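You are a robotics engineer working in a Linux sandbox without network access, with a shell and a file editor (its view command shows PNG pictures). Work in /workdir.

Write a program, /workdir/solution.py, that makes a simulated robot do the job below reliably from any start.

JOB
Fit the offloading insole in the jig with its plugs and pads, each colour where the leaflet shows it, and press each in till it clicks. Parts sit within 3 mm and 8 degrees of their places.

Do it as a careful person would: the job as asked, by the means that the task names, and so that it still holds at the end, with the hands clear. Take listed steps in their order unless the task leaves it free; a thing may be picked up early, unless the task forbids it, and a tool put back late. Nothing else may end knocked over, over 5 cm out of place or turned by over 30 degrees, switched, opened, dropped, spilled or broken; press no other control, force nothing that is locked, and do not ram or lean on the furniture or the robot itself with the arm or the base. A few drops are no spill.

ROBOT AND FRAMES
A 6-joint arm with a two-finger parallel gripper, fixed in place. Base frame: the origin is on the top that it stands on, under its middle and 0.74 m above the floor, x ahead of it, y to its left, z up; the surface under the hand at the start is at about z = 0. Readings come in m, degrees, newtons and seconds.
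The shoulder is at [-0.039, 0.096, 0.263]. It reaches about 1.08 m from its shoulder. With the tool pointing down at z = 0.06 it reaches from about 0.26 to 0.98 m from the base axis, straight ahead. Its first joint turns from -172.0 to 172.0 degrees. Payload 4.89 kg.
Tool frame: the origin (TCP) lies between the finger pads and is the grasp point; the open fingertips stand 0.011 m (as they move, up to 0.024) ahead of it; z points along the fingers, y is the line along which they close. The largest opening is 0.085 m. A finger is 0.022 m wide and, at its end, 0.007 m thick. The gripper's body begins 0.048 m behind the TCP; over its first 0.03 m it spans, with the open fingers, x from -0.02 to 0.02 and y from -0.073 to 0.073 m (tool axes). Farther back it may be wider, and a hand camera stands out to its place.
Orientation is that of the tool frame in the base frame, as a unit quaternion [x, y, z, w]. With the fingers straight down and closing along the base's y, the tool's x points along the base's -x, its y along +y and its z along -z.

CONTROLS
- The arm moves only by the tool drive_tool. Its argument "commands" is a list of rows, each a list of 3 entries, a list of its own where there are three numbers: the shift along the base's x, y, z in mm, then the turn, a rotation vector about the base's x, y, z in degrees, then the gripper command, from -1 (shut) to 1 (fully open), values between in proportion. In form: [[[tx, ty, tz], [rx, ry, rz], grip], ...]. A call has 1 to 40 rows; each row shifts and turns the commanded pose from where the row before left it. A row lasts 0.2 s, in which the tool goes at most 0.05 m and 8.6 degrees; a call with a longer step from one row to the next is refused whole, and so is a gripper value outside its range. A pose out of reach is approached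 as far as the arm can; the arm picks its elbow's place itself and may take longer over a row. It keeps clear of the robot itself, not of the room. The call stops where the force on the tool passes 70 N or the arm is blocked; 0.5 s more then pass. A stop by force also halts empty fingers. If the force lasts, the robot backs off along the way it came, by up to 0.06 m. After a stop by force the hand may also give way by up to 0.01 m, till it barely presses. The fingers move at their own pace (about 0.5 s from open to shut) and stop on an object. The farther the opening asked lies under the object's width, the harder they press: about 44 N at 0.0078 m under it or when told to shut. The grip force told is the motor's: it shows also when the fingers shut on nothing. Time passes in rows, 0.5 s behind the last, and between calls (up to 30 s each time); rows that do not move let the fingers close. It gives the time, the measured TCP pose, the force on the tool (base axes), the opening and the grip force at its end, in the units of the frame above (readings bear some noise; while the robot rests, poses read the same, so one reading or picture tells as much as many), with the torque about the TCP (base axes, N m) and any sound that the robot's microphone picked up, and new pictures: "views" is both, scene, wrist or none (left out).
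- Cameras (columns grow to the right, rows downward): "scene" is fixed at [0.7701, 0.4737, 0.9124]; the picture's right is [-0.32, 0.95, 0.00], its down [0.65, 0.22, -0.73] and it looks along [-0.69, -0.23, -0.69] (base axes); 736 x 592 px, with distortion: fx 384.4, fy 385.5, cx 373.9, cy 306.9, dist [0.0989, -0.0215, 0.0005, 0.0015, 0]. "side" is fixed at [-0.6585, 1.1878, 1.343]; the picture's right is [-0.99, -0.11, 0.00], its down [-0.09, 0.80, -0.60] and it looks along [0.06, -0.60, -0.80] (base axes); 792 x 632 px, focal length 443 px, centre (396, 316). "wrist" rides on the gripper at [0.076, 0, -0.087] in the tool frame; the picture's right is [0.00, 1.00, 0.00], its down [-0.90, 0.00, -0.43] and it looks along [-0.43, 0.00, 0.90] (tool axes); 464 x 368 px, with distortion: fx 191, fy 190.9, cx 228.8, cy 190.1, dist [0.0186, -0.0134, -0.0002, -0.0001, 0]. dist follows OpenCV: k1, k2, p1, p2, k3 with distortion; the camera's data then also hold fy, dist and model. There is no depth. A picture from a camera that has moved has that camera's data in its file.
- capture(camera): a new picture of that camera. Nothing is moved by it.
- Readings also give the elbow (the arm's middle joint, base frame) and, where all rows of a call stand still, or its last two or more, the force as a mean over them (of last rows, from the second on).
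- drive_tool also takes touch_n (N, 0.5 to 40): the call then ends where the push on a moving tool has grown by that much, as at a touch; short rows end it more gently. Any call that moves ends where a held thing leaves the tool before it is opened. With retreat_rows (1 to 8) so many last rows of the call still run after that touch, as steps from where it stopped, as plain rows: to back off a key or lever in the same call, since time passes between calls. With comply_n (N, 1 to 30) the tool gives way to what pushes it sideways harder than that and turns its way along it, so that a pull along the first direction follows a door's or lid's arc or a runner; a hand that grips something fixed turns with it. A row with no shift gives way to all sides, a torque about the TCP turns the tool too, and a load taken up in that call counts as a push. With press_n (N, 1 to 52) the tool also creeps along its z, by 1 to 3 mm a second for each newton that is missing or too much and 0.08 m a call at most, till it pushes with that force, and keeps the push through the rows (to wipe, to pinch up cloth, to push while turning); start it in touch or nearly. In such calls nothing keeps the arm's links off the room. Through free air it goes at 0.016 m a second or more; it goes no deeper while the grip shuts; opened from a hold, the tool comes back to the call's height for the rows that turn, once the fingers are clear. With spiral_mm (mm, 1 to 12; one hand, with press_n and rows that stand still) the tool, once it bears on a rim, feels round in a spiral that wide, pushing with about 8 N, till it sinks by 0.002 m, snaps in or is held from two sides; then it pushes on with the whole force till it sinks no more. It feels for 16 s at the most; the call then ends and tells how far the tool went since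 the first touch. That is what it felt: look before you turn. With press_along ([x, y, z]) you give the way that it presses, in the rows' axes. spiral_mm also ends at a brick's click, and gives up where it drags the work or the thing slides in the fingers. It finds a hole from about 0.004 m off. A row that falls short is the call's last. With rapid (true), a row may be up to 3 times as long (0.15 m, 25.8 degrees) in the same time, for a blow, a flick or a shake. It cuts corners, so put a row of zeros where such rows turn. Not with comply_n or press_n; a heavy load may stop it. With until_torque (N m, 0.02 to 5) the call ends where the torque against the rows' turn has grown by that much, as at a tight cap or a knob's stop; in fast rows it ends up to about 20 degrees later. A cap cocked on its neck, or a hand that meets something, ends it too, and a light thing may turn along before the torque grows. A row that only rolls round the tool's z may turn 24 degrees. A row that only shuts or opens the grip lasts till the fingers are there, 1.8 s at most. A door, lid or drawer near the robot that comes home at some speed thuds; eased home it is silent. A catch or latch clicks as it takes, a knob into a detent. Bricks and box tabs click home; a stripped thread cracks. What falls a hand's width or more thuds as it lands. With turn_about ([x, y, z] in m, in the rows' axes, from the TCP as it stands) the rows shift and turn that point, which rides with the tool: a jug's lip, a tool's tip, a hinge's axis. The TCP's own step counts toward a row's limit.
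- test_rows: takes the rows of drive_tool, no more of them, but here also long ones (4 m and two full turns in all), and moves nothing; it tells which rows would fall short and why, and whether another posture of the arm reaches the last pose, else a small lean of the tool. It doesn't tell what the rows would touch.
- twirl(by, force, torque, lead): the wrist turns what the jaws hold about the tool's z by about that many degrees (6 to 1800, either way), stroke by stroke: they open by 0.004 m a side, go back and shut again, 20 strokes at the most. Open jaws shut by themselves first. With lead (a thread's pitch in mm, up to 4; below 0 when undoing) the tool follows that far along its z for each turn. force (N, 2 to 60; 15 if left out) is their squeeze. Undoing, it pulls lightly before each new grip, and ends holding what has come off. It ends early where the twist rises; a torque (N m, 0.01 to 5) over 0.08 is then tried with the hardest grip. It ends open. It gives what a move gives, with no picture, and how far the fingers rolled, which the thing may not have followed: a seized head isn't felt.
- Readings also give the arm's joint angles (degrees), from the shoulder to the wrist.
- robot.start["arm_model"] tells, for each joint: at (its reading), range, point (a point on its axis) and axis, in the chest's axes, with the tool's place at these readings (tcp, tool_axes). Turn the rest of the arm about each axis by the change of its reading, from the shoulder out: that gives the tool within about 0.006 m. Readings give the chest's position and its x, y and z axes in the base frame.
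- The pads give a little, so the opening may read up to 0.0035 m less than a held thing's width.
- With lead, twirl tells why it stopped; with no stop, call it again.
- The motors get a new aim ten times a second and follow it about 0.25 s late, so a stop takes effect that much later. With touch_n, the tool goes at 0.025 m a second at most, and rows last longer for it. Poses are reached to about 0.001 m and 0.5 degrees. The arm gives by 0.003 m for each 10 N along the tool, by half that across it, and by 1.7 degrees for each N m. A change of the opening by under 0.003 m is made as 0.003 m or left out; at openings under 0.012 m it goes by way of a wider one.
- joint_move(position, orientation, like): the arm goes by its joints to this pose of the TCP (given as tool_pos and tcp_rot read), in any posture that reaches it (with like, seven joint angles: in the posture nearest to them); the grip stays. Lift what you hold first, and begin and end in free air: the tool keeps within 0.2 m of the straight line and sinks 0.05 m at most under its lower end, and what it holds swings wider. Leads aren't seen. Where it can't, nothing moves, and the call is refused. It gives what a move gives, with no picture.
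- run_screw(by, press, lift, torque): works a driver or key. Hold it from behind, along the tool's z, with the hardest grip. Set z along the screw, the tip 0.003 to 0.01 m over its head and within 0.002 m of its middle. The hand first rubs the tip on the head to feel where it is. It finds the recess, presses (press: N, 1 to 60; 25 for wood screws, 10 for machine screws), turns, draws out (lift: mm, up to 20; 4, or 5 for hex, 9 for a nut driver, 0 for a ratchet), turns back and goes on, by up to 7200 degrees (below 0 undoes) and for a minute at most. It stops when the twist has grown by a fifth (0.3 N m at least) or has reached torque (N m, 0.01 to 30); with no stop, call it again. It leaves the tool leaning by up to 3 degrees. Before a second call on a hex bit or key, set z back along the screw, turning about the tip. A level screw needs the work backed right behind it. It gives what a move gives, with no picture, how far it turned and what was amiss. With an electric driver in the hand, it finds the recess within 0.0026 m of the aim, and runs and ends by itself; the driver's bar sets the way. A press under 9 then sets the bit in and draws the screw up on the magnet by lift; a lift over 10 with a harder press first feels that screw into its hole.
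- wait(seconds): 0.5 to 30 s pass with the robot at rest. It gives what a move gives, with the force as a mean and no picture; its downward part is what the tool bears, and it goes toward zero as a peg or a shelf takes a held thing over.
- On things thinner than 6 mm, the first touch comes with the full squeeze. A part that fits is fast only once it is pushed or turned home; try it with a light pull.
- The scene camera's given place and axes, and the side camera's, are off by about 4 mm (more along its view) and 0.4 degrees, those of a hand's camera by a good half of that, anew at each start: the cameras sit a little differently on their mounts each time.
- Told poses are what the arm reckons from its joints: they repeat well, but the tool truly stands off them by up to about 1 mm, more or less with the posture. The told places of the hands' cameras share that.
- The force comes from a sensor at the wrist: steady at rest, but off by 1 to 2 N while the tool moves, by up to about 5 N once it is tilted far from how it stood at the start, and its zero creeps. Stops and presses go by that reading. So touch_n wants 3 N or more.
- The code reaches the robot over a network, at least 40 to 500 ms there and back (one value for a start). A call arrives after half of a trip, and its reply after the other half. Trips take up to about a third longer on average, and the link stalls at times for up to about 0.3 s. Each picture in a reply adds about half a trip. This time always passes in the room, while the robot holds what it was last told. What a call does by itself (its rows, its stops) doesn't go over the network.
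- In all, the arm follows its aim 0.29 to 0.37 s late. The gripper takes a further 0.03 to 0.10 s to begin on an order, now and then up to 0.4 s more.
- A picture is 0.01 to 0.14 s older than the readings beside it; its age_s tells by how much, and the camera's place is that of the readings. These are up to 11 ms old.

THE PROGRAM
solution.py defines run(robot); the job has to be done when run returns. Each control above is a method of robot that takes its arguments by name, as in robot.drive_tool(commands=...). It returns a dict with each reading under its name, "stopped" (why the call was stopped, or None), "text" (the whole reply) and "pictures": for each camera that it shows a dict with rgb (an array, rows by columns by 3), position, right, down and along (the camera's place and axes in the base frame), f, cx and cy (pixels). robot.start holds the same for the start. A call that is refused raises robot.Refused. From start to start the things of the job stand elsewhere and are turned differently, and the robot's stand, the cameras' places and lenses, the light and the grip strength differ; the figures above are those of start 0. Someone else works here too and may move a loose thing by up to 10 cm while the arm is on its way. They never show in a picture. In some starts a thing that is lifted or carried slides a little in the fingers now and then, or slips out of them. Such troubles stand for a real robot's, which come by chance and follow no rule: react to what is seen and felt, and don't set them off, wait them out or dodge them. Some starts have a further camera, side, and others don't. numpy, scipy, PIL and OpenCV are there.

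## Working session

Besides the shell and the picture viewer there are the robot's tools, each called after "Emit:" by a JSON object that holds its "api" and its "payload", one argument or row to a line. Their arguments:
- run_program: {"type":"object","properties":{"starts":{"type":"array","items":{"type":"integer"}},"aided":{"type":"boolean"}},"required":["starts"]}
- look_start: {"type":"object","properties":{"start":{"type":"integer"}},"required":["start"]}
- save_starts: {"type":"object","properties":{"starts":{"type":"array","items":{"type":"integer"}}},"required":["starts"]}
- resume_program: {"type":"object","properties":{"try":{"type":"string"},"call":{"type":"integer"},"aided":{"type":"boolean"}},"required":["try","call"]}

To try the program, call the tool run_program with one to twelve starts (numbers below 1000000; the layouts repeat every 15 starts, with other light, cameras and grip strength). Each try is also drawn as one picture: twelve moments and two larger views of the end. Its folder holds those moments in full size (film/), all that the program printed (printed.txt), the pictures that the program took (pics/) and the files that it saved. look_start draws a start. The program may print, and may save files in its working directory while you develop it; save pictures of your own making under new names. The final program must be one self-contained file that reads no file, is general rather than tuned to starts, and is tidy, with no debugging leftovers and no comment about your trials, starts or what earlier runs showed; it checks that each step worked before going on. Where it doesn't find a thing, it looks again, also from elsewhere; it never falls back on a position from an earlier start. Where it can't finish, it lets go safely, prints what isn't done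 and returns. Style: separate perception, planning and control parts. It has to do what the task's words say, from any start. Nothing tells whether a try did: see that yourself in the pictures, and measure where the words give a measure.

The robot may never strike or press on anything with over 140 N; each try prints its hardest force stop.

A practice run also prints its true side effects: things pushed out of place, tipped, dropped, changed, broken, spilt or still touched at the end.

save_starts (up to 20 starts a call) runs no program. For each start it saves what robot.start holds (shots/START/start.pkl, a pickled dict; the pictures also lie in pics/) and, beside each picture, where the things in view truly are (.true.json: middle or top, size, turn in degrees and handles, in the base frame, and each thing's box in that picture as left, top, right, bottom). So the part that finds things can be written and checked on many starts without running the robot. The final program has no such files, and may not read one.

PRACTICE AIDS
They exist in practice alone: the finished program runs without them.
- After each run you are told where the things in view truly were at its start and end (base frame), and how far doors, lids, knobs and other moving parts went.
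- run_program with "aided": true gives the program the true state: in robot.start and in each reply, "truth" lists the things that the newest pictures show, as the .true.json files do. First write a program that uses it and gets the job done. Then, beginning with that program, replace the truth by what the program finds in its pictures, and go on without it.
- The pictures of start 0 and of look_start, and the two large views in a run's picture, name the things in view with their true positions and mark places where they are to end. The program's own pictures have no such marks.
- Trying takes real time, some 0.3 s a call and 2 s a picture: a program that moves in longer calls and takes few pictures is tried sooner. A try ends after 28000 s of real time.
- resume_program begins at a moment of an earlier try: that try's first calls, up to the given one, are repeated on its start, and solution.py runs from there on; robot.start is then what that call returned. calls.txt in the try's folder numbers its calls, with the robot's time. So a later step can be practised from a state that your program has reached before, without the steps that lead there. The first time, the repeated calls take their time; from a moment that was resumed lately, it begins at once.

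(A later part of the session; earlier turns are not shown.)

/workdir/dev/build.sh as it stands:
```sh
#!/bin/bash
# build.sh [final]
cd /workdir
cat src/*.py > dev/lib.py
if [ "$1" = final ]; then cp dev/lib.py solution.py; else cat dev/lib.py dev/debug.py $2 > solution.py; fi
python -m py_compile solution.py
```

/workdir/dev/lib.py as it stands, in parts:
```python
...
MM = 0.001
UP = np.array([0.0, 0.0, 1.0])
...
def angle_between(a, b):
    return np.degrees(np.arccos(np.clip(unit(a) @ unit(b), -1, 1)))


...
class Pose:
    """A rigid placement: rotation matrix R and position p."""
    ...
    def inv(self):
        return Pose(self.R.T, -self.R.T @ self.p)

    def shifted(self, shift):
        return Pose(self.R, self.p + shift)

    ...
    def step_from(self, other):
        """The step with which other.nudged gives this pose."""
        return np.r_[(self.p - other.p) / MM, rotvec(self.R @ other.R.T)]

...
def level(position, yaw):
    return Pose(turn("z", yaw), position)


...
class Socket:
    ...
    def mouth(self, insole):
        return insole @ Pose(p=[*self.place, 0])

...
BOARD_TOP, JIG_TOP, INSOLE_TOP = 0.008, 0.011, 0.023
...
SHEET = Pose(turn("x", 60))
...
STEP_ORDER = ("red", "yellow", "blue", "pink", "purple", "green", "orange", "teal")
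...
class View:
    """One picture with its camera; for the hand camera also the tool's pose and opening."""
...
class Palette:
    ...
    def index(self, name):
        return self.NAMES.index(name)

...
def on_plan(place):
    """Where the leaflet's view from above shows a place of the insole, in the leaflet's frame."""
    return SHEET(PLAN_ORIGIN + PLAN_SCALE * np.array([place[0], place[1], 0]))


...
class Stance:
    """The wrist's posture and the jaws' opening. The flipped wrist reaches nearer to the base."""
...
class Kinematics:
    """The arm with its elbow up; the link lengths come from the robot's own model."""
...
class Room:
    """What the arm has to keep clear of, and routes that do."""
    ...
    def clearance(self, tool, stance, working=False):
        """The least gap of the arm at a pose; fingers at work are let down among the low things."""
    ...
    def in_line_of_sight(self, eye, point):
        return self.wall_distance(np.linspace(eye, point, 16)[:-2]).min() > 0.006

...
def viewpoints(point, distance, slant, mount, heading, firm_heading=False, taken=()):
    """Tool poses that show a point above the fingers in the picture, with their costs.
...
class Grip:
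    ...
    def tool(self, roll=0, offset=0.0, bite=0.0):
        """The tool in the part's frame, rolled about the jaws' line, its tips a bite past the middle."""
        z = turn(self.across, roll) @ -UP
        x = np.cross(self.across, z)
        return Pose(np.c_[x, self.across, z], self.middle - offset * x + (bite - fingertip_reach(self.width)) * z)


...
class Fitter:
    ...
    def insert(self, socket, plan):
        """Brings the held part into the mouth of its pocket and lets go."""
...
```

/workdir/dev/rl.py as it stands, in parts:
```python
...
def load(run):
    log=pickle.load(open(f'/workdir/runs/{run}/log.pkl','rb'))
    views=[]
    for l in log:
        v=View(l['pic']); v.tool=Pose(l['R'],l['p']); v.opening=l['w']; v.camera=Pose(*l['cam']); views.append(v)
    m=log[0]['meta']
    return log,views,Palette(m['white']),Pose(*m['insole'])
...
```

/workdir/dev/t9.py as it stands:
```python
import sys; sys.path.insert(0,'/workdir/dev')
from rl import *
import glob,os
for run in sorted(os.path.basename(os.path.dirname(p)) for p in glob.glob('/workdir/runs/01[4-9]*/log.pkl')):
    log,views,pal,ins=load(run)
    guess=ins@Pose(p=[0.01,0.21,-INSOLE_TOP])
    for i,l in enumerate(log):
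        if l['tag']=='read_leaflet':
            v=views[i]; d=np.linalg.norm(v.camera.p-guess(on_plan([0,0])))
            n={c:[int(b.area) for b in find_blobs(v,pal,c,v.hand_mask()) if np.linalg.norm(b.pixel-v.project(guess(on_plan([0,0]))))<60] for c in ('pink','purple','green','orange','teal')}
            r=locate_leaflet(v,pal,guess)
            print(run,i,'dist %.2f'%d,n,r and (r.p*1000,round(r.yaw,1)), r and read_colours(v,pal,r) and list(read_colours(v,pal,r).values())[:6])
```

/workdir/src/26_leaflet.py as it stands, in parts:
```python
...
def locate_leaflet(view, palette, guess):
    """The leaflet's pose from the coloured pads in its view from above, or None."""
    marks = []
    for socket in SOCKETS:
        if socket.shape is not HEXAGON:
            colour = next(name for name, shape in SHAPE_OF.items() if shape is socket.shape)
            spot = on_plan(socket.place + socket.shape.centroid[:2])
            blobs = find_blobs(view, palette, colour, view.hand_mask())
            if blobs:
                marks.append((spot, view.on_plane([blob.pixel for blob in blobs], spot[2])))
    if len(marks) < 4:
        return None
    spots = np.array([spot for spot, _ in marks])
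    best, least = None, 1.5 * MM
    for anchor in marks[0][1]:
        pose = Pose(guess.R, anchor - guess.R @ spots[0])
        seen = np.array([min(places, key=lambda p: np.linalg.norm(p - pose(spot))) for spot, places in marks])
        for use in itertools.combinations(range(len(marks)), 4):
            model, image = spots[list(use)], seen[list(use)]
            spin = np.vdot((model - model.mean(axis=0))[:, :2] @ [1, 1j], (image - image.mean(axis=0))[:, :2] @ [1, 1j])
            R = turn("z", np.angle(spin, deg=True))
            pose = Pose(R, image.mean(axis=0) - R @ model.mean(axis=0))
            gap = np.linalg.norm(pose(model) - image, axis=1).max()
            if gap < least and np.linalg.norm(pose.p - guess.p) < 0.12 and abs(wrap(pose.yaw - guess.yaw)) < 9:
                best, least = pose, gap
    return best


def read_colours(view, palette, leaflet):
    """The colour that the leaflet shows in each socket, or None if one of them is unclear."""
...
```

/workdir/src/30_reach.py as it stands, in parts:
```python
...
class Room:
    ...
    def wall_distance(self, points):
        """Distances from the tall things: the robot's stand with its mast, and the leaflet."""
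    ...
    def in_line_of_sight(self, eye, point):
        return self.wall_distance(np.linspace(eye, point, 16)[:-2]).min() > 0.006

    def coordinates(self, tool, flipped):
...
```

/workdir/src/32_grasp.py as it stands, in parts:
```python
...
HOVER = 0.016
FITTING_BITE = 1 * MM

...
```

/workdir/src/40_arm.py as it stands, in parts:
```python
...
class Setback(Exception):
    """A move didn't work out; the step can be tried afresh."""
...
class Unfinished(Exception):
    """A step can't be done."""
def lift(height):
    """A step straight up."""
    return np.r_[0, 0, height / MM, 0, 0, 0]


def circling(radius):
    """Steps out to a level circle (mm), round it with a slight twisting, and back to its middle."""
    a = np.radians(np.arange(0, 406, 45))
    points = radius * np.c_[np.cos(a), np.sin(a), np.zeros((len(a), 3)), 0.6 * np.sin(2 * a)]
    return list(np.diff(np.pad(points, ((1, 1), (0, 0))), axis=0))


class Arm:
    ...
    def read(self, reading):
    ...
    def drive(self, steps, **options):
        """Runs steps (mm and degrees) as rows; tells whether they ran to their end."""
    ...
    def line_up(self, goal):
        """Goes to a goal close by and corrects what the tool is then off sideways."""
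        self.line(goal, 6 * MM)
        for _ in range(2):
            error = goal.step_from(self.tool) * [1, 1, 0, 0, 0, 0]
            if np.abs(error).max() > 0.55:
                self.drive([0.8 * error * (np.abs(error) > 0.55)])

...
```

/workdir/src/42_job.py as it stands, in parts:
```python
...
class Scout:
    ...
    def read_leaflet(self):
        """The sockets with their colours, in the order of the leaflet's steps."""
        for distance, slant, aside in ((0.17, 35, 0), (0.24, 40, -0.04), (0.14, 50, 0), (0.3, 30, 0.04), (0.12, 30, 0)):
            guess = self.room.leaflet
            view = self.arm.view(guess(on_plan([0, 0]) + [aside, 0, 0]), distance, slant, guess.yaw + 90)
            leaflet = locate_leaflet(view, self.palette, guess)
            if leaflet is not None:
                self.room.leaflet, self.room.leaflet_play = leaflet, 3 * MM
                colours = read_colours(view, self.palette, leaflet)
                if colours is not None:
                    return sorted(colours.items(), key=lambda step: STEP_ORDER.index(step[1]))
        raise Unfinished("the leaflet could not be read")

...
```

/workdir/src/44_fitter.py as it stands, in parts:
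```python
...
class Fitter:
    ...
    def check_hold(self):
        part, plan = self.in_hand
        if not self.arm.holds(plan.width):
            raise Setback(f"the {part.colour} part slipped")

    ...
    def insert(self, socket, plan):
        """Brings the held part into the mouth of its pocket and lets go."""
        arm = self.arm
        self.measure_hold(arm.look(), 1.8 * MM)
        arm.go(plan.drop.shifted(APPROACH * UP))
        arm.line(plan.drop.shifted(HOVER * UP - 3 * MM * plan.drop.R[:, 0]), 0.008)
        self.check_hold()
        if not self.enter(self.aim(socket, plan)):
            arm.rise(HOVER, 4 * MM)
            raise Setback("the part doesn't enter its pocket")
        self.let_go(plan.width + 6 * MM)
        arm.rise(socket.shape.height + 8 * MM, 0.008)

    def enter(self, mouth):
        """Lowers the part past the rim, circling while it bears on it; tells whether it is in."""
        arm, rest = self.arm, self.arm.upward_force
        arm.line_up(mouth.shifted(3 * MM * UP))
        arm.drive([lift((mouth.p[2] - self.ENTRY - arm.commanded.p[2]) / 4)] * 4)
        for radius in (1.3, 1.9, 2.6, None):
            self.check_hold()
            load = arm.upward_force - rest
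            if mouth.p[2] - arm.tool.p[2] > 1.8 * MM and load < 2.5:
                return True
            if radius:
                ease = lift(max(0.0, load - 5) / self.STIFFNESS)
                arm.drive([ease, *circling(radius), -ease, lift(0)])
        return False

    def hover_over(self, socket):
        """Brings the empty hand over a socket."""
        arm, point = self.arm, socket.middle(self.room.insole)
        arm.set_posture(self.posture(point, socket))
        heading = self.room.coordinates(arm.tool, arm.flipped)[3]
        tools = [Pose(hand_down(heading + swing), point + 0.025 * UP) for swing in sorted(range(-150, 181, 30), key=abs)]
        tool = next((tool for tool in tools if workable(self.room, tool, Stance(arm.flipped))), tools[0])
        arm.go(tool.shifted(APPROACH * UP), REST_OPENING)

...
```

```bash
cd /workdir && cat > dev/mock.py <<'EOF'
"""offline room for a saved start"""
import sys,json,glob,pickle; sys.path.insert(0,'/workdir/dev')
from rl import *
def things(n):
    out={}
    for f in glob.glob(f'/workdir/shots/{n}/pics/*.true.json'):
        for t in json.load(open(f))['things']: out[(t['name'],tuple(t['centre']))]=t
    return list(out.values())
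def room_of(n):
    start=pickle.load(open(f'/workdir/shots/{n}/start.pkl','rb'))
    room=Room(Kinematics(start)); T={t['name']:t for t in things(n)}
    if 'offloading insole' in T:
        t=T['offloading insole']; room.insole=level([*t['centre'][:2],INSOLE_TOP],t['yaw'])
    else: return start,None,None,None
    v=View(start['pictures']['wrist']); tool=Pose(Rotation.from_quat(start['tcp_rot']).as_matrix(),start['tool_pos'])
    l=T.get('insole leaflet'); leaf=l and level([*l['centre'][:2],0],l['yaw'])@Pose(p=[0,-.0984,0])
    return start,room,tool.inv()@v.told,leaf
EOF
cat > dev/t10.py <<'EOF'
from mock import *
for n in range(15):
    start,room,mount,leaf=room_of(n)
    if room is None: print(n,'no truth'); continue
    room.leaflet=room.insole@Pose(p=[0.01,0.21,-INSOLE_TOP]); room.leaflet_play=.03
    print(n, leaf and leaf.step_from(room.leaflet)[[0,1,5]], leaf and (room.leaflet.inv()(leaf.p)*1000)[:2], end=' ')
    for head,dist,slant in ((90,.17,35),(-90,.17,35),(-90,.2,45),(-90,.14,40)):
        point=room.leaflet(on_plan([0,0]))
        opts=viewpoints(point,dist,slant,mount,room.leaflet.yaw+head,True)
        opts=sorted([(c+12*f,f,t) for c,t in opts for f in (0,1)],key=lambda o:o[0])
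        for c,f,t in opts:
            if room.clearance(t,Stance(f))>Room.MARGIN and room.in_line_of_sight(t(mount.p),point):
                s=point-t(mount.p); print('| d %.2f inc %2.0f f%d c %4.1f'%(np.linalg.norm(s),angle_between(-s,room.leaflet.R@SHEET.R[:,2]),f,c),end=' '); break
        else: print('| none',end=' ')
    print()
EOF
cd dev && python t10.py
```

```text
0 [ 7.6 -5.   0. ] [5.  7.6] | d 0.34 inc 26 f0 c  7.7 | d 0.34 inc 29 f0 c 13.3 | d 0.40 inc 44 f0 c 10.4 | d 0.28 inc 11 f1 c 33.5 
1 no truth
2 no truth
3 [-8.61 24.28 -1.  ] [24.28  8.61] | d 0.34 inc 26 f0 c  7.7 | d 0.34 inc 34 f0 c  8.9 | d 0.40 inc 44 f0 c 10.4 | d 0.28 inc 11 f0 c 21.5 
4 [-16.28 -12.61  -1.  ] [16.28 12.61] | d 0.34 inc 26 f0 c  7.7 | d 0.34 inc 34 f0 c  8.9 | d 0.40 inc 44 f0 c 10.4 | d 0.28 inc 11 f0 c 21.5 
5 no truth
6 no truth
7 [-15.15   8.27   3.  ] [15.15 -8.27] | d 0.34 inc 26 f0 c  7.7 | d 0.34 inc 34 f0 c  8.9 | d 0.40 inc 44 f0 c 10.4 | d 0.28 inc 11 f0 c 21.5 
8 [-1.78 -8.65 -1.  ] [7.37 4.86] | d 0.34 inc 26 f0 c  7.6 | d 0.34 inc 29 f0 c 13.3 | d 0.40 inc 44 f0 c 10.4 | d 0.28 inc  8 f1 c 34.6 
9 no truth
10 None None | d 0.34 inc 26 f0 c  7.7 | d 0.34 inc 29 f0 c 13.3 | d 0.40 inc 44 f0 c 10.4 | d 0.28 inc 11 f1 c 33.5 
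11 [-11.61 -63.28   1.  ] [-63.28  11.61] | d 0.34 inc 26 f0 c  7.7 | d 0.34 inc 34 f0 c  8.9 | d 0.40 inc 44 f0 c 10.4 | d 0.28 inc 11 f0 c 21.5 
12 [ -1.4 -26.    0. ] [26.  -1.4] | d 0.34 inc 26 f0 c  7.6 | d 0.34 inc 29 f0 c 13.3 | d 0.40 inc 44 f0 c 10.4 | d 0.28 inc 11 f1 c 33.5 
13 no truth
14 None None | d 0.34 inc 26 f0 c  7.7 | d 0.34 inc 34 f0 c  8.9 | d 0.40 inc 44 f0 c 10.4 | d 0.28 inc 11 f0 c 21.5 
```

```bash
cd /workdir && python - <<'EOF'
p='src/30_reach.py'; s=open(p).read()
s=s.replace('''        return self.wall_distance(np.linspace(eye, point, 16)[:-2]).min() > 0.006
''','''        gaps = self.wall_distance(np.linspace(eye, point, 16))
        return gaps[:-2].min() > min(0.006, gaps[-1])
''')
open(p,'w').write(s)
EOF
dev/build.sh; cd dev; python t10.py
```

```text
0 [ 7.6 -5.   0. ] [5.  7.6] | d 0.20 inc 26 f0 c  3.1 | d 0.20 inc 68 f0 c  4.4 | d 0.20 inc 68 f0 c  4.4 | d 0.14 inc 53 f0 c  5.6 
1 no truth
2 no truth
3 [-8.61 24.28 -1.  ] [24.28  8.61] | d 0.20 inc 26 f0 c  3.1 | d 0.17 inc 34 f0 c  2.6 | d 0.20 inc 44 f0 c  4.2 | d 0.14 inc 34 f0 c  3.5 
4 [-16.28 -12.61  -1.  ] [16.28 12.61] | d 0.20 inc 26 f0 c  3.1 | d 0.17 inc 34 f0 c  2.6 | d 0.20 inc 44 f0 c  4.2 | d 0.14 inc 34 f0 c  3.5 
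5 no truth
6 no truth
7 [-15.15   8.27   3.  ] [15.15 -8.27] | d 0.20 inc 26 f0 c  3.1 | d 0.17 inc 34 f0 c  2.6 | d 0.20 inc 44 f0 c  4.2 | d 0.14 inc 34 f0 c  3.5 
8 [-1.78 -8.65 -1.  ] [7.37 4.86] | d 0.20 inc 26 f0 c  3.1 | d 0.17 inc 55 f0 c  3.1 | d 0.20 inc 44 f0 c  4.2 | d 0.14 inc 55 f0 c  3.9 
9 no truth
10 None None | d 0.20 inc 26 f0 c  3.1 | d 0.20 inc 67 f0 c  4.4 | d 0.20 inc 67 f0 c  4.5 | d 0.14 inc 53 f0 c  5.6 
11 [-11.61 -63.28   1.  ] [-63.28  11.61] | d 0.20 inc 26 f0 c  3.1 | d 0.17 inc 34 f0 c  2.7 | d 0.20 inc 44 f0 c  4.2 | d 0.14 inc 34 f0 c  3.5 
12 [ -1.4 -26.    0. ] [26.  -1.4] | d 0.17 inc 25 f0 c  6.6 | d 0.20 inc 68 f0 c  4.4 | d 0.20 inc 68 f0 c  4.4 | d 0.14 inc 53 f0 c  5.6 
13 no truth
14 None None | d 0.20 inc 26 f0 c  3.1 | d 0.17 inc 34 f0 c  2.6 | d 0.20 inc 44 f0 c  4.2 | d 0.14 inc 34 f0 c  3.5 
```

```bash
cd /workdir && python - <<'EOF'
p='src/42_job.py'; s=open(p).read()
old=s[s.index('        for distance, slant, aside in ((0.17'):s.index('        raise Unfinished("the leaflet could not be read")')]
new='''        for (distance, slant), aside in itertools.product(((0.17, 35), (0.14, 50), (0.24, 40)), (0, -0.04, 0.04)):
            guess = self.room.leaflet
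            try:
                view = self.arm.view(guess(on_plan([0, 0]) + [aside, 0, 0]), distance, slant, guess.yaw + 90)
            except Setback:
                continue
            leaflet = locate_leaflet(view, self.palette, guess)
            if leaflet is not None:
                self.room.leaflet, self.room.leaflet_play = leaflet, 3 * MM
                colours = read_colours(view, self.palette, leaflet)
                if colours is not None:
                    return sorted(colours.items(), key=lambda step: STEP_ORDER.index(step[1]))
'''
s=s.replace(old,new); open(p,'w').write(s)
p='src/26_leaflet.py'; s=open(p).read()
s=s.replace("best, least = None, 1.5 * MM","best, least = None, 2 * MM"); open(p,'w').write(s)
p='src/32_grasp.py'; s=open(p).read()
s=s.replace("FITTING_BITE = 1 * MM","FITTING_BITE = 0.5 * MM"); open(p,'w').write(s)
p='src/44_fitter.py'; s=open(p).read()
old=s[s.index('    def enter(self, mouth):'):s.index('    def hover_over')]
new='''    def enter(self, mouth):
        """Lowers the part past the rim, circling while it bears on it; tells whether it is in.

        A load that circling doesn't shift, at some depth, is that of the fingertips on a neighbour.
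        """
        arm, rest = self.arm, self.arm.upward_force
        arm.line_up(mouth.shifted(3 * MM * UP))
        arm.drive([lift((mouth.p[2] - self.ENTRY - arm.commanded.p[2]) / 4)] * 4)
        if arm.upward_force - rest < 2.5 and mouth.p[2] - arm.tool.p[2] > 1.8 * MM:
            return True
        for radius, depth in ((1.3, 1.9 * MM), (1.9, 1.5 * MM), (2.6, 1.5 * MM)):
            self.check_hold()
            ease = lift(max(0.0, arm.upward_force - rest - 5) / self.STIFFNESS)
            arm.drive([ease, *circling(radius), -ease, lift(0)])
            if mouth.p[2] - arm.tool.p[2] > depth:
                return True
        return False

'''
s=s.replace(old,new)
s=s.replace('''            raise Setback("the part doesn't enter its pocket")
''','''            raise Setback("the part doesn't enter its pocket")
        self.check_hold()
''')
open(p,'w').write(s)
EOF
dev/build.sh; python dev/t9.py | cut -c1-40,100-260 | head -20
```

```text
014_start0 5 dist 0.34 {'pink': [62, 21]l': [18]} None None
014_start0 6 dist 0.36 {'pink': [55, 18]l': [18]} None None
014_start0 7 dist 0.28 {'pink': [96], 'p(array([436.61, 216.98,  -0.  ]), np.float64(-90.4)) ['red', 'red', 'yellow', 'blue', 'blue', 'yellow']
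014_start4 5 dist 0.34 {'pink': [65, 19][12]} None None
014_start4 6 dist 0.29 {'pink': [94], 'prray([ 455.24, -441.79,    0.  ]), np.float64(178.8)) ['red', 'red', 'yellow', 'blue', 'blue', 'yellow']
014_start4 7 dist 0.28 {'pink': [98], 'prray([ 454.96, -442.14,    0.  ]), np.float64(178.8)) ['red', 'red', 'yellow', 'blue', 'blue', 'yellow']
015_start1 5 dist 0.34 {'pink': [64, 15]'teal': [15]} None None
015_start1 6 dist 0.36 {'pink': [54], 'pNone None
015_start13 5 dist 0.34 {'pink': [64], ' [19]} None None
015_start13 6 dist 0.36 {'pink': [67], 'al': [12]} None None
015_start13 7 dist 0.27 {'pink': [], 'puarray([553.24, -50.8 ,   0.  ]), np.float64(-137.1)) ['red', 'red', 'yellow', 'blue', 'blue', 'yellow']
015_start14 5 dist 0.34 {'pink': [70, 15al': [24]} (array([617.72,   4.85,   0.  ]), np.float64(-138.5)) ['red', 'red', 'yellow', 'blue', 'blue', 'yellow']
015_start14 6 dist 0.29 {'pink': [98, 12': [43]} (array([614.67,   7.01,   0.  ]), np.float64(-137.0)) ['red', 'red', 'yellow', 'blue', 'blue', 'yellow']
015_start5 5 dist 0.33 {'pink': [70], 'p[26]} (array([269.28, 441.58,   0.  ]), np.float64(-139.6)) ['red', 'red', 'yellow', 'blue', 'blue', 'yellow']
```

Emit:
{"api": "run_program", "payload": {
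  "starts": [1,6,10,11]
}}

```text
start 1: the program ran to its end; ended at 1774 s after 810 calls; force stops 0; side effects: none; picture: runs/016_start1/film.png
truly, at the start (base frame, m): heel plug middle [0.328, 0.611, 0.013], turned -18.0 degrees; arch pad middle [0.399, 0.572, 0.015], turned -21.0 degrees; side wedge middle [0.307, -0.144, 0.014], turned 4.0 degrees; forefoot dome middle [0.36, 0.048, 0.014], turned -102.0 degrees; toe bar middle [0.221, 0.613, 0.014], turned 42.0 degrees; soft plug middle [0.384, -0.013, 0.013], turned 131.0 degrees; medium plug middle [0.319, 0.689, 0.013], turned 120.0 degrees; firm plug middle [0.348, -0.236, 0.007], turned -160.0 degrees; firm plug middle [0.183, 0.489, 0.013], turned -78.0 degrees; medium plug middle [0.185, -0.052, 0.013], turned -110.0 degrees; soft plug middle [0.127, 0.637, 0.013], turned -112.0 degrees; insole leaflet middle [0.528, 0.228, 0.133], turned -86.0 degrees; blue shorts middle [0.549, 0.633, 0.032], its own corners (two of the hem, then the upper outer ends) [[0.508, 0.674, 0.001], [0.536, 0.547, 0.002], [0.585, 0.582, 0.002], [0.595, 0.718, 0.001]], the middle of its top edge [0.656, 0.629, 0.004], 23% lying open
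truly, at the end (base frame, m): heel plug middle [0.222, 0.338, 0.019], turned 2.0 degrees; arch pad middle [0.33, 0.447, 0.01], turned -87.0 degrees; side wedge middle [0.199, 0.265, 0.021], turned -90.0 degrees; forefoot dome middle [0.221, 0.206, 0.022], turned -90.0 degrees; toe bar middle [0.211, 0.138, 0.021], turned -91.0 degrees; soft plug middle [0.246, 0.114, 0.019], turned 149.0 degrees; medium plug middle [0.186, 0.18, 0.019], turned 89.0 degrees; firm plug middle [0.221, 0.166, 0.019], turned -91.0 degrees; firm plug middle [0.203, 0.172, 0.019], turned -91.0 degrees; medium plug middle [0.239, 0.164, 0.019], turned -90.0 degrees; soft plug middle [0.257, 0.167, 0.019], turned -90.0 degrees; offloading insole middle [0.221, 0.23, 0.017], turned -90.0 degrees; insole jig middle [0.225, 0.23, 0.01], turned -90.0 degrees; insole leaflet middle [0.528, 0.228, 0.133], turned -86.0 degrees; insole right board middle [0.26, -0.092, 0.004], turned -90.0 degrees; insole left board middle [0.254, 0.605, 0.004], turned -86.0 degrees
, -49.8, -90.0, -52.4]
toe bar: the orange part slipped; trying again
[1560.2 #184] fit orange [229.26 484.97  13.44] yaw 50.7 tilt 0.0 misfit 1.05 low 7.9
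[1571.1 #184]   grip asked 8.0 reads 14.4 force 26
[1573.0 #185]   held [-0.76  0.42  0.09 -0.01  0.2  -2.04]
[1580.6 #186]   insole [ 0.32 -0.89 -0.09 -0.08  0.01 -0.3 ] share 0.83
[1580.6 #186]   held [-1.54  0.53 -0.09  0.01 -0.16 -2.06]
toe bar: the part has shifted in the fingers; trying again
[1588.9 #186]   feel in put_down short 2.8 [-0.1, 0.5, -0.1]
[1603.8 #190] fit orange [361.07 129.93   5.38] yaw -87.6 tilt 0.0 misfit 0.41 low -0.1
[1615.3 #190]   grip asked 8.0 reads 14.1 force 26
[1617.2 #191]   held [ 0.04  0.39  0.07 -0.01  0.08 -1.75]
[1621.6 #192]   insole [ 0.58 -0.86  0.   -0.09  0.01 -0.29] share 0.85
[1621.6 #192]   held None
toe bar: the part has shifted in the fingers; trying again
[1629.5 #192]   feel in put_down short 4.9 [0.0, 0.5, 0.7]
[1644.5 #196] fit orange [361.06 130.36   5.49] yaw -87.6 tilt 0.0 misfit 0.52 low -0.0
[1655.6 #196]   grip asked 8.0 reads 14.1 force 24
[1657.4 #197]   held [ 0.12  0.36  0.14 -0.01  0.3  -1.46]
[1662.0 #198]   insole [ 0.42 -0.74  0.   -0.1   0.02 -0.28] share 0.80
[1662.0 #198]   held [ 0.35  0.42 -0.03  0.01 -0.12 -1.23]
[1667.3 #198]   entry 4 [-0.14  0.1  -2.46  0.31] [-0.5, 0.5, -0.2] [-0.06, -0.07, -0.01]
[1676.1 #198]   feel in bed_in short 3.2 [-0.3, 0.2, 1.3]
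[1681.8 #198]    ['heard: snap'] [0.0, 2.5, 33.5] z 50.0
toe bar: the orange part clicked in
[1697.3 #202] fit teal [359.13  48.22  11.14] yaw -101.7 tilt 22.7 misfit 0.70 low -0.6
[1697.3 #202]   move [359.02  51.82  31.67] lean 23 dip -23 head 93 -> [360.52 125.69  25.52] lean 0 dip -0 head 93 w 27.0 open 37.0 flipped True hold [-4.58 -0.64 20.32] result tilt 0
[1708.4 #202]   grip asked 20.0 reads 27.3 force 27
[1716.6 #202]   feel in put_down short 1.0 [-0.5, 0.5, 0.3]
[1735.8 #206] fit teal [360.8  130.42   5.4 ] yaw -101.5 tilt 0.0 misfit 0.33 low -0.1
[1749.2 #206]   grip asked 20.0 reads 26.7 force 26
[1750.8 #207]   held [-0.18  0.13  0.4   0.    0.44  0.2 ]
[1755.3 #208]   insole [ 0.13 -0.7   0.32 -0.02  0.01 -0.3 ] share 0.91
[1755.3 #208]   held [ 0.46 -0.11 -0.11  0.   -0.34 -0.49]
[1759.3 #208]   entry 4 [-0.09 -0.04 -2.58  0.37] [-0.4, 0.1, -0.7] [-0.01, -0.07, -0.01]
[1767.4 #208]   feel in bed_in short 3.1 [0.0, 0.3, 0.9]
[1770.3 #208]    ['heard: snap'] [1.4, 1.5, 15.9] z 52.3
forefoot dome: the teal part clicked in
Not done: arch
[1774.1 #208] end; cpu 62

start 6: the program ran to its end; ended at 845 s after 451 calls; force stops 0; side effects: none; picture: runs/016_start6/film.png
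truly, at the start (base frame, m): heel plug middle [0.679, -0.347, 0.013], turned 83.0 degrees; arch pad middle [0.767, -0.432, 0.008], turned -174.0 degrees; side wedge middle [0.138, -0.385, 0.014], turned 19.0 degrees; forefoot dome middle [0.116, -0.325, 0.015], turned -22.0 degrees; toe bar middle [0.921, -0.207, 0.014], turned 85.0 degrees; soft plug middle [0.164, -0.28, 0.013], turned -67.0 degrees; medium plug middle [0.932, -0.261, 0.013], turned 126.0 degrees; firm plug middle [0.029, -0.261, 0.013], turned 72.0 degrees; firm plug middle [0.722, -0.19, 0.013], turned -165.0 degrees; medium plug middle [0.198, -0.185, 0.013], turned 160.0 degrees; soft plug middle [0.878, -0.095, 0.005], turned -16.0 degrees; insole leaflet middle [0.481, -0.52, 0.133], turned 177.0 degrees; insole right board middle [0.158, -0.26, 0.004], turned -180.0 degrees
truly, at the end (base frame, m): heel plug middle [0.588, -0.222, 0.019], turned 81.0 degrees; arch pad middle [0.513, -0.236, 0.023], turned -180.0 degrees; side wedge middle [0.516, -0.2, 0.021], turned -180.0 degrees; forefoot dome middle [0.456, -0.221, 0.022], turned -180.0 degrees; toe bar middle [0.389, -0.212, 0.021], turned 180.0 degrees; medium plug middle [0.43, -0.186, 0.019], turned 119.0 degrees; firm plug middle [0.422, -0.204, 0.019], turned 60.0 degrees; firm plug middle [0.416, -0.221, 0.019], turned 179.0 degrees; medium plug middle [0.414, -0.239, 0.019], turned -179.0 degrees; soft plug middle [0.417, -0.257, 0.019], turned -60.0 degrees; offloading insole middle [0.48, -0.221, 0.017], turned 180.0 degrees; insole jig middle [0.48, -0.225, 0.01], turned 180.0 degrees; insole leaflet middle [0.481, -0.52, 0.133], turned 177.0 degrees; insole right board middle [0.158, -0.26, 0.004], turned 180.0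 degrees; insole left board middle [0.802, -0.26, 0.004], turned -180.0 degrees
 [-0.86  1.13 17.96] result tilt 90
[ 645.9 # 80]   grip asked 48.6 reads 55.5 force 22
[ 647.3 # 80]   explore 3 [  0.77  -0.41   0.05 -98.14 -32.32   6.58] [  0.73  -0.32   0.06  81.86 -59.4    8.49]
[ 671.1 # 84] fit green [ 726.82 -328.55   17.  ] yaw -6.1 tilt 90.4 misfit 0.53 low 7.2
[ 671.1 # 84]   move [ 725.83 -331.53   34.13] lean 5 dip 0 head 79 -> [ 733.66 -318.96   29.3 ] lean 60 dip -60 head 79 w 57.0 open 67.0 flipped False hold [-3.    1.17 17.12] result tilt 30
[ 679.8 # 84]   grip asked 50.0 reads 57.0 force 22
[ 701.8 # 88] fit green [ 730.86 -328.17   13.41] yaw -9.5 tilt 0.0 misfit 0.40 low 7.9
[ 709.5 # 88]   grip asked 16.6 reads 23.7 force 22
[ 711.1 # 89]   held [-0.34  0.18  0.08  0.05  0.23  0.37]
[ 717.9 # 90]   insole [ 0.31  0.35  0.16  0.   -0.06 -0.53] share 0.91
[ 717.9 # 90]   held [ 0.26  0.06 -0.15  0.01 -0.5   0.23]
[ 721.9 # 90]   entry 4 [ 0.34  0.01 -2.79  0.17] [0.2, -0.2, -0.1] [0.03, 0.03, 0.01]
[ 729.3 # 90]   feel in bed_in short 3.4 [-0.6, -0.3, 1.0]
[ 734.0 # 90]    ['heard: snap'] [-6.7, 4.8, 27.9] z 54.5
arch: the green part clicked in
[ 749.0 # 94] fit orange [ 920.98 -207.53   13.44] yaw 85.1 tilt 0.0 misfit 1.08 low 7.9
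[ 757.8 # 94]   grip asked 8.0 reads 14.1 force 21
[ 759.4 # 95]   held [-0.18  0.42  0.07 -0.01  0.12 -1.4 ]
[ 764.4 # 96]   insole [ 0.53 -0.81  0.12  0.03  0.1  -0.34] share 0.93
[ 764.4 # 96]   held [ 0.85  0.25 -0.01  0.   -0.12 -1.82]
[ 767.5 # 96]   entry 4 [ 0.12 -0.36 -0.94  0.2 ] [-1.5, 0.2, 3.6] [0.09, -0.09, 0.0]
[ 771.0 # 96]   entry 14 [-0.18  0.14 -2.54  0.05] [-1.4, -0.3, -0.2] [0.06, 0.0, 0.02]
[ 778.3 # 96]   feel in bed_in short 3.7 [0.0, -0.7, 1.4]
[ 783.0 # 96]    ['heard: snap'] [-4.5, 3.9, 30.5] z 50.3
toe bar: the orange part clicked in
[ 788.5 # 98]   explore 3 [  0.19  -0.35   0.06  29.92  14.99 -26.  ] [   0.14   -0.25    0.06 -240.11   26.01   14.95]
[ 807.9 #100] fit teal [ 114.49 -325.88   13.54] yaw -22.3 tilt 0.0 misfit 0.37 low 8.0
[ 815.4 #100]   grip asked 20.0 reads 26.6 force 22
[ 816.9 #101]   held [ 0.07 -0.04  0.28 -0.02  0.47  0.92]
[ 823.7 #102]   insole [ 0.12 -0.37  0.52  0.01 -0.02 -0.14] share 0.93
[ 823.7 #102]   held [ 0.35 -0.14 -0.05  0.   -0.18 -1.6 ]
[ 828.6 #102]   entry 4 [ 0.53  0.53 -2.64  0.08] [-0.4, 0.1, -0.1] [-0.02, -0.07, 0.01]
[ 836.1 #102]   feel in bed_in short 3.7 [-0.4, 0.1, 1.0]
[ 841.9 #102]    ['heard: snap'] [-7.1, 5.4, 36.4] z 52.4
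forefoot dome: the teal part clicked in
All parts are fitted.
[ 845.2 #102] end; cpu 23

start 10: the program ran to its end; ended at 1257 s after 615 calls; force stops 0; side effects: none; picture: runs/016_start10/film.png
truly, at the start (base frame, m): heel plug middle [0.376, 0.606, 0.013], turned 41.0 degrees; arch pad middle [0.36, 0.449, 0.016], turned -89.0 degrees; side wedge middle [0.315, -0.22, 0.014], turned -16.0 degrees; forefoot dome middle [0.379, 0.006, 0.015], turned 78.0 degrees; toe bar middle [0.213, 0.67, 0.014], turned -129.0 degrees; soft plug middle [0.404, -0.057, 0.007], turned 117.0 degrees; medium plug middle [0.409, 0.493, 0.007], turned -75.0 degrees; firm plug middle [0.329, -0.164, 0.013], turned -170.0 degrees; firm plug middle [0.19, 0.472, 0.013], turned -75.0 degrees; medium plug middle [0.185, -0.052, 0.013], turned -110.0 degrees; soft plug middle [0.24, 0.602, 0.013], turned 96.0 degrees; insole left board middle [0.26, 0.552, 0.004], turned -90.0 degrees; offloading insole middle [0.221, 0.23, 0.017], turned -90.0 degrees; insole jig middle [0.225, 0.23, 0.01], turned -90.0 degrees; blue shorts middle [0.562, 0.647, 0.032], its own corners (two of the hem, then the upper outer ends) [[0.602, 0.606, 0.001], [0.574, 0.733, 0.002], [0.525, 0.698, 0.002], [0.515, 0.562, 0.001]], the middle of its top edge [0.454, 0.651, 0.004], 23% lying open
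truly, at the end (base frame, m): heel plug middle [0.221, 0.338, 0.019], turned 52.0 degrees; arch pad middle [0.235, 0.263, 0.023], turned -90.0 degrees; side wedge middle [0.199, 0.266, 0.021], turned -90.0 degrees; forefoot dome middle [0.221, 0.206, 0.022], turned -89.0 degrees; toe bar middle [0.212, 0.139, 0.021], turned -90.0 degrees; soft plug middle [0.257, 0.167, 0.019], turned 30.0 degrees; medium plug middle [0.186, 0.18, 0.019], turned 90.0 degrees; firm plug middle [0.204, 0.172, 0.019], turned -150.0 degrees; firm plug middle [0.221, 0.166, 0.019], turned -30.0 degrees; medium plug middle [0.239, 0.164, 0.019], turned -90.0 degrees; soft plug middle [0.247, 0.114, 0.019], turned 91.0 degrees; offloading insole middle [0.221, 0.23, 0.017], turned -90.0 degrees; insole jig middle [0.225, 0.23, 0.01], turned -90.0 degrees; insole leaflet middle [0.533, 0.198, 0.133], turned -91.0 degrees; insole right board middle [0.26, -0.092, 0.004], turned -90.0 degrees; insole left board middle [0.26, 0.552, 0.004], turned -90.0 degrees
   held [ 0.19 -0.06  0.02 -0.   -0.02  0.12]
[1047.1 #118]   entry 4 [ 0.54 -0.59 -2.    0.13] [1.4, 0.5, 0.1] [0.0, 0.22, 0.0]
[1054.6 #118]   feel in bed_in short 3.4 [1.1, -0.6, 0.9]
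[1057.1 #118]    ['heard: snap'] [-3.7, -3.6, 26.2] z 50.0
side wedge: the purple part clicked in
[1077.5 #122] fit green [359.44 449.87  13.35] yaw -89.1 tilt 0.0 misfit 0.29 low 7.9
[1088.0 #122]   grip asked 16.6 reads 23.7 force 40
[1089.6 #123]   held [-0.8   0.32  0.23 -0.02  0.42 -1.03]
[1093.5 #124]   insole [-0.25 -0.13  0.13  0.02  0.01 -0.09] share 1.00
[1093.5 #124]   held [ 0.4   0.01 -0.09  0.01 -0.31 -0.18]
[1098.1 #124]   entry 4 [-0.31 -0.14 -2.43  0.25] [0.8, 0.3, -1.3] [0.02, 0.07, 0.02]
[1105.7 #124]   feel in bed_in short 3.3 [0.4, 0.0, 0.9]
[1106.9 #124]    ['heard: snap'] [-4.9, -3.9, 29.7] z 54.9
arch: the green part clicked in
[1120.6 #128] fit orange [213.19 671.03  13.33] yaw -128.9 tilt 0.0 misfit 0.83 low 7.8
[1120.6 #128]   no direct plan
[1120.6 #128]   move [216.34 663.6   33.1 ] lean 0 dip -0 head -72 -> [235.34 472.27  32.97] lean 0 dip -0 head -72 w 15.0 open 25.0 flipped False hold [ 8.03 -0.73 19.77] result tilt 0
[1130.8 #128]   grip asked 8.0 reads 14.8 force 32
[1142.1 #128] flip to True
[1169.0 #132] fit orange [231.39 480.5   13.46] yaw -131.1 tilt 0.0 misfit 0.57 low 8.0
[1179.6 #132]   grip asked 8.0 reads 14.0 force 30
[1181.2 #133]   held [ 0.16  0.57  0.11 -0.01  0.39  2.74]
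[1186.0 #134]   insole [-0.37 -0.1   0.01  0.07  0.07 -0.03] share 0.99
[1186.0 #134]   held [ 0.2  -0.11 -0.04 -0.   -0.12  0.36]
[1190.6 #134]   entry 4 [ 0.17  0.01 -2.55 -0.13] [0.4, 0.4, -1.2] [-0.01, 0.08, 0.01]
[1198.3 #134]   feel in bed_in short 3.1 [1.3, 0.5, 0.8]
[1202.0 #134]    ['heard: snap'] [1.6, 0.5, 22.1] z 49.7
toe bar: the orange part clicked in
[1215.4 #138] fit teal [380.18   4.47  13.36] yaw 77.6 tilt 0.0 misfit 0.44 low 7.9
[1224.2 #138]   grip asked 20.0 reads 26.8 force 40
[1225.8 #139]   held [ 0.03 -0.01  0.16 -0.    0.2   0.41]
[1233.4 #140]   insole [-0.36  0.4  -0.26  0.05  0.01 -0.09] share 0.96
[1233.4 #140]   held [ 0.2  -0.06 -0.05 -0.   -0.12  0.26]
[1239.1 #140]   entry 4 [-0.16  0.48 -0.81  0.29] [1.9, -2.1, 6.5] [0.26, 0.19, 0.01]
[1242.7 #140]   entry 14 [-0.06 -0.12 -2.51  0.22] [1.3, -0.2, -0.2] [0.11, 0.19, -0.01]
[1250.0 #140]   feel in bed_in short 2.9 [0.4, 0.3, 1.0]
[1253.8 #140]    ['heard: snap'] [0.7, -0.7, 25.4] z 52.1
forefoot dome: the teal part clicked in
All parts are fitted.
[1257.1 #140] end; cpu 34

start 11: the program ran to its end; ended at 1557 s after 789 calls; force stops 0; side effects: none; picture: runs/016_start11/film.png
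truly, at the start (base frame, m): heel plug middle [0.149, -0.878, 0.013], turned 106.0 degrees; arch pad middle [0.152, -0.803, 0.016], turned -85.0 degrees; side wedge middle [0.211, -0.256, 0.014], turned 152.0 degrees; forefoot dome middle [0.163, -0.047, 0.013], turned 87.0 degrees; toe bar middle [0.437, -0.856, 0.007], turned -90.0 degrees; soft plug middle [0.268, -0.127, 0.013], turned -69.0 degrees; medium plug middle [0.179, -0.699, 0.013], turned -58.0 degrees; firm plug middle [0.224, -0.179, 0.013], turned -7.0 degrees; firm plug middle [0.348, -0.732, 0.013], turned 106.0 degrees; medium plug middle [0.392, -0.176, 0.013], turned 75.0 degrees; soft plug middle [0.349, -0.867, 0.013], turned 1.0 degrees; offloading insole middle [0.329, -0.48, 0.017], turned 90.0 degrees; insole jig middle [0.325, -0.48, 0.01], turned 90.0 degrees; insole leaflet middle [0.009, -0.535, 0.133], turned 91.0 degrees; insole left board middle [0.28, -0.813, 0.004], turned 91.0 degrees
truly, at the end (base frame, m): heel plug middle [0.329, -0.588, 0.019], turned 112.0 degrees; arch pad middle [0.315, -0.513, 0.023], turned 90.0 degrees; side wedge middle [0.189, -0.381, 0.006], turned 141.0 degrees; forefoot dome middle [0.329, -0.456, 0.022], turned 90.0 degrees; toe bar middle [0.338, -0.388, 0.021], turned 90.0 degrees; medium plug middle [0.364, -0.43, 0.019], turned -89.0 degrees; firm plug middle [0.329, -0.416, 0.019], turned 30.0 degrees; firm plug middle [0.346, -0.422, 0.019], turned 90.0 degrees; medium plug middle [0.311, -0.414, 0.019], turned 29.0 degrees; soft plug middle [0.293, -0.417, 0.019], turned -29.0 degrees; offloading insole middle [0.329, -0.48, 0.017], turned 90.0 degrees; insole jig middle [0.325, -0.48, 0.01], turned 90.0 degrees; insole leaflet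 middle [0.009, -0.535, 0.133], turned 91.0 degrees; insole right board middle [0.314, -0.143, 0.004], turned 95.0 degrees; insole left board middle [0.28, -0.813, 0.004], turned 91.0 degrees
4.2] z 54.2
arch: the green part clicked in
[1356.0 #170] fit orange [ 436.05 -855.08    6.58] yaw -157.9 tilt 93.3 misfit 0.43 low -0.8
[1356.0 #170]   move [ 433.85 -854.71   25.43] lean 7 dip -7 head 174 -> [ 365.18 -729.61   34.13] lean 15 dip -15 head 174 w 41.3 open 51.3 flipped False hold [ 0.   -0.35 18.98] result tilt 85
[1367.6 #170]   grip asked 34.3 reads 41.2 force 22
[1386.0 #174] fit orange [ 370.44 -730.4    15.1 ] yaw 22.7 tilt 92.8 misfit 1.48 low 6.6
[1386.0 #174]   explore 3 [   0.38   -0.73    0.06 -184.09   -2.9     3.03] [  0.38  -0.72   0.06  25.91 -26.22  53.97]
[1386.0 #174]   move [ 377.45 -729.52   33.71] lean 4 dip 3 head 176 -> [ 382.34 -724.24   30.71] lean 60 dip -60 head 26 w 41.3 open 51.3 flipped False hold [-6.    0.35 18.98] result tilt 30
[1396.3 #174]   grip asked 34.3 reads 41.2 force 22
[1397.9 #174]   explore 3 [   0.38   -0.73    0.06 -184.09   -2.9     3.03] [  0.38  -0.72   0.06  25.91 -26.22  53.97]
[1425.4 #178] fit orange [ 375.2  -728.54   13.46] yaw 57.4 tilt 0.0 misfit 0.56 low 8.0
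[1433.5 #178]   grip asked 8.0 reads 14.0 force 22
[1435.1 #179]   held [ 0.07  1.06 -0.01  0.02 -0.13 -3.12]
[1439.4 #180]   insole [ 0.5  -0.07  0.02  0.01 -0.06 -0.01] share 0.99
[1439.4 #180]   held [-1.01  0.27 -0.11  0.   -0.28 -1.3 ]
[1442.6 #180]   entry 4 [-0.03 -0.12 -2.8   0.23] [-0.2, 0.2, 0.9] [-0.02, -0.06, 0.0]
[1449.8 #180]   feel in bed_in short 3.4 [1.2, 0.4, 2.1]
[1455.8 #180]    ['heard: snap'] [-2.3, 6.5, 35.7] z 50.1
toe bar: the orange part clicked in
[1457.5 #180] flip to True
[1486.1 #184] fit teal [164.77 -48.07  11.57] yaw 84.7 tilt 33.6 misfit 0.44 low 0.1
[1486.1 #184]   move [173.94 -55.28  32.74] lean 41 dip -38 head -11 -> [ 279.13 -216.15   32.35] lean 60 dip -60 head 49 w 35.9 open 45.9 flipped True hold [-5.27 -1.04 23.56] result tilt 10
[1498.1 #184]   grip asked 28.9 reads 35.6 force 22
[1521.9 #188] fit teal [ 268.5  -227.63   13.54] yaw 155.8 tilt 0.0 misfit 0.21 low 8.0
[1530.7 #188]   grip asked 20.0 reads 26.8 force 23
[1532.2 #189]   held [ 0.38  0.4  -0.06  0.01 -0.24 -0.2 ]
[1536.4 #190]   insole [-0.48 -0.58  0.03  0.02  0.05  0.13] share 0.98
[1536.4 #190]   held [ 0.13 -0.03 -0.08 -0.01 -0.14 -1.1 ]
[1541.5 #190]   entry 4 [-0.02  0.43 -3.01  0.2 ] [0.2, -0.2, 0.4] [0.0, 0.02, 0.0]
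[1548.8 #190]   feel in bed_in short 2.8 [0.7, -0.1, 1.7]
[1553.5 #190]    ['heard: snap'] [-0.7, 2.1, 28.4] z 52.3
forefoot dome: the teal part clicked in
Not done: side wedge
[1556.7 #190] end; cpu 53
```

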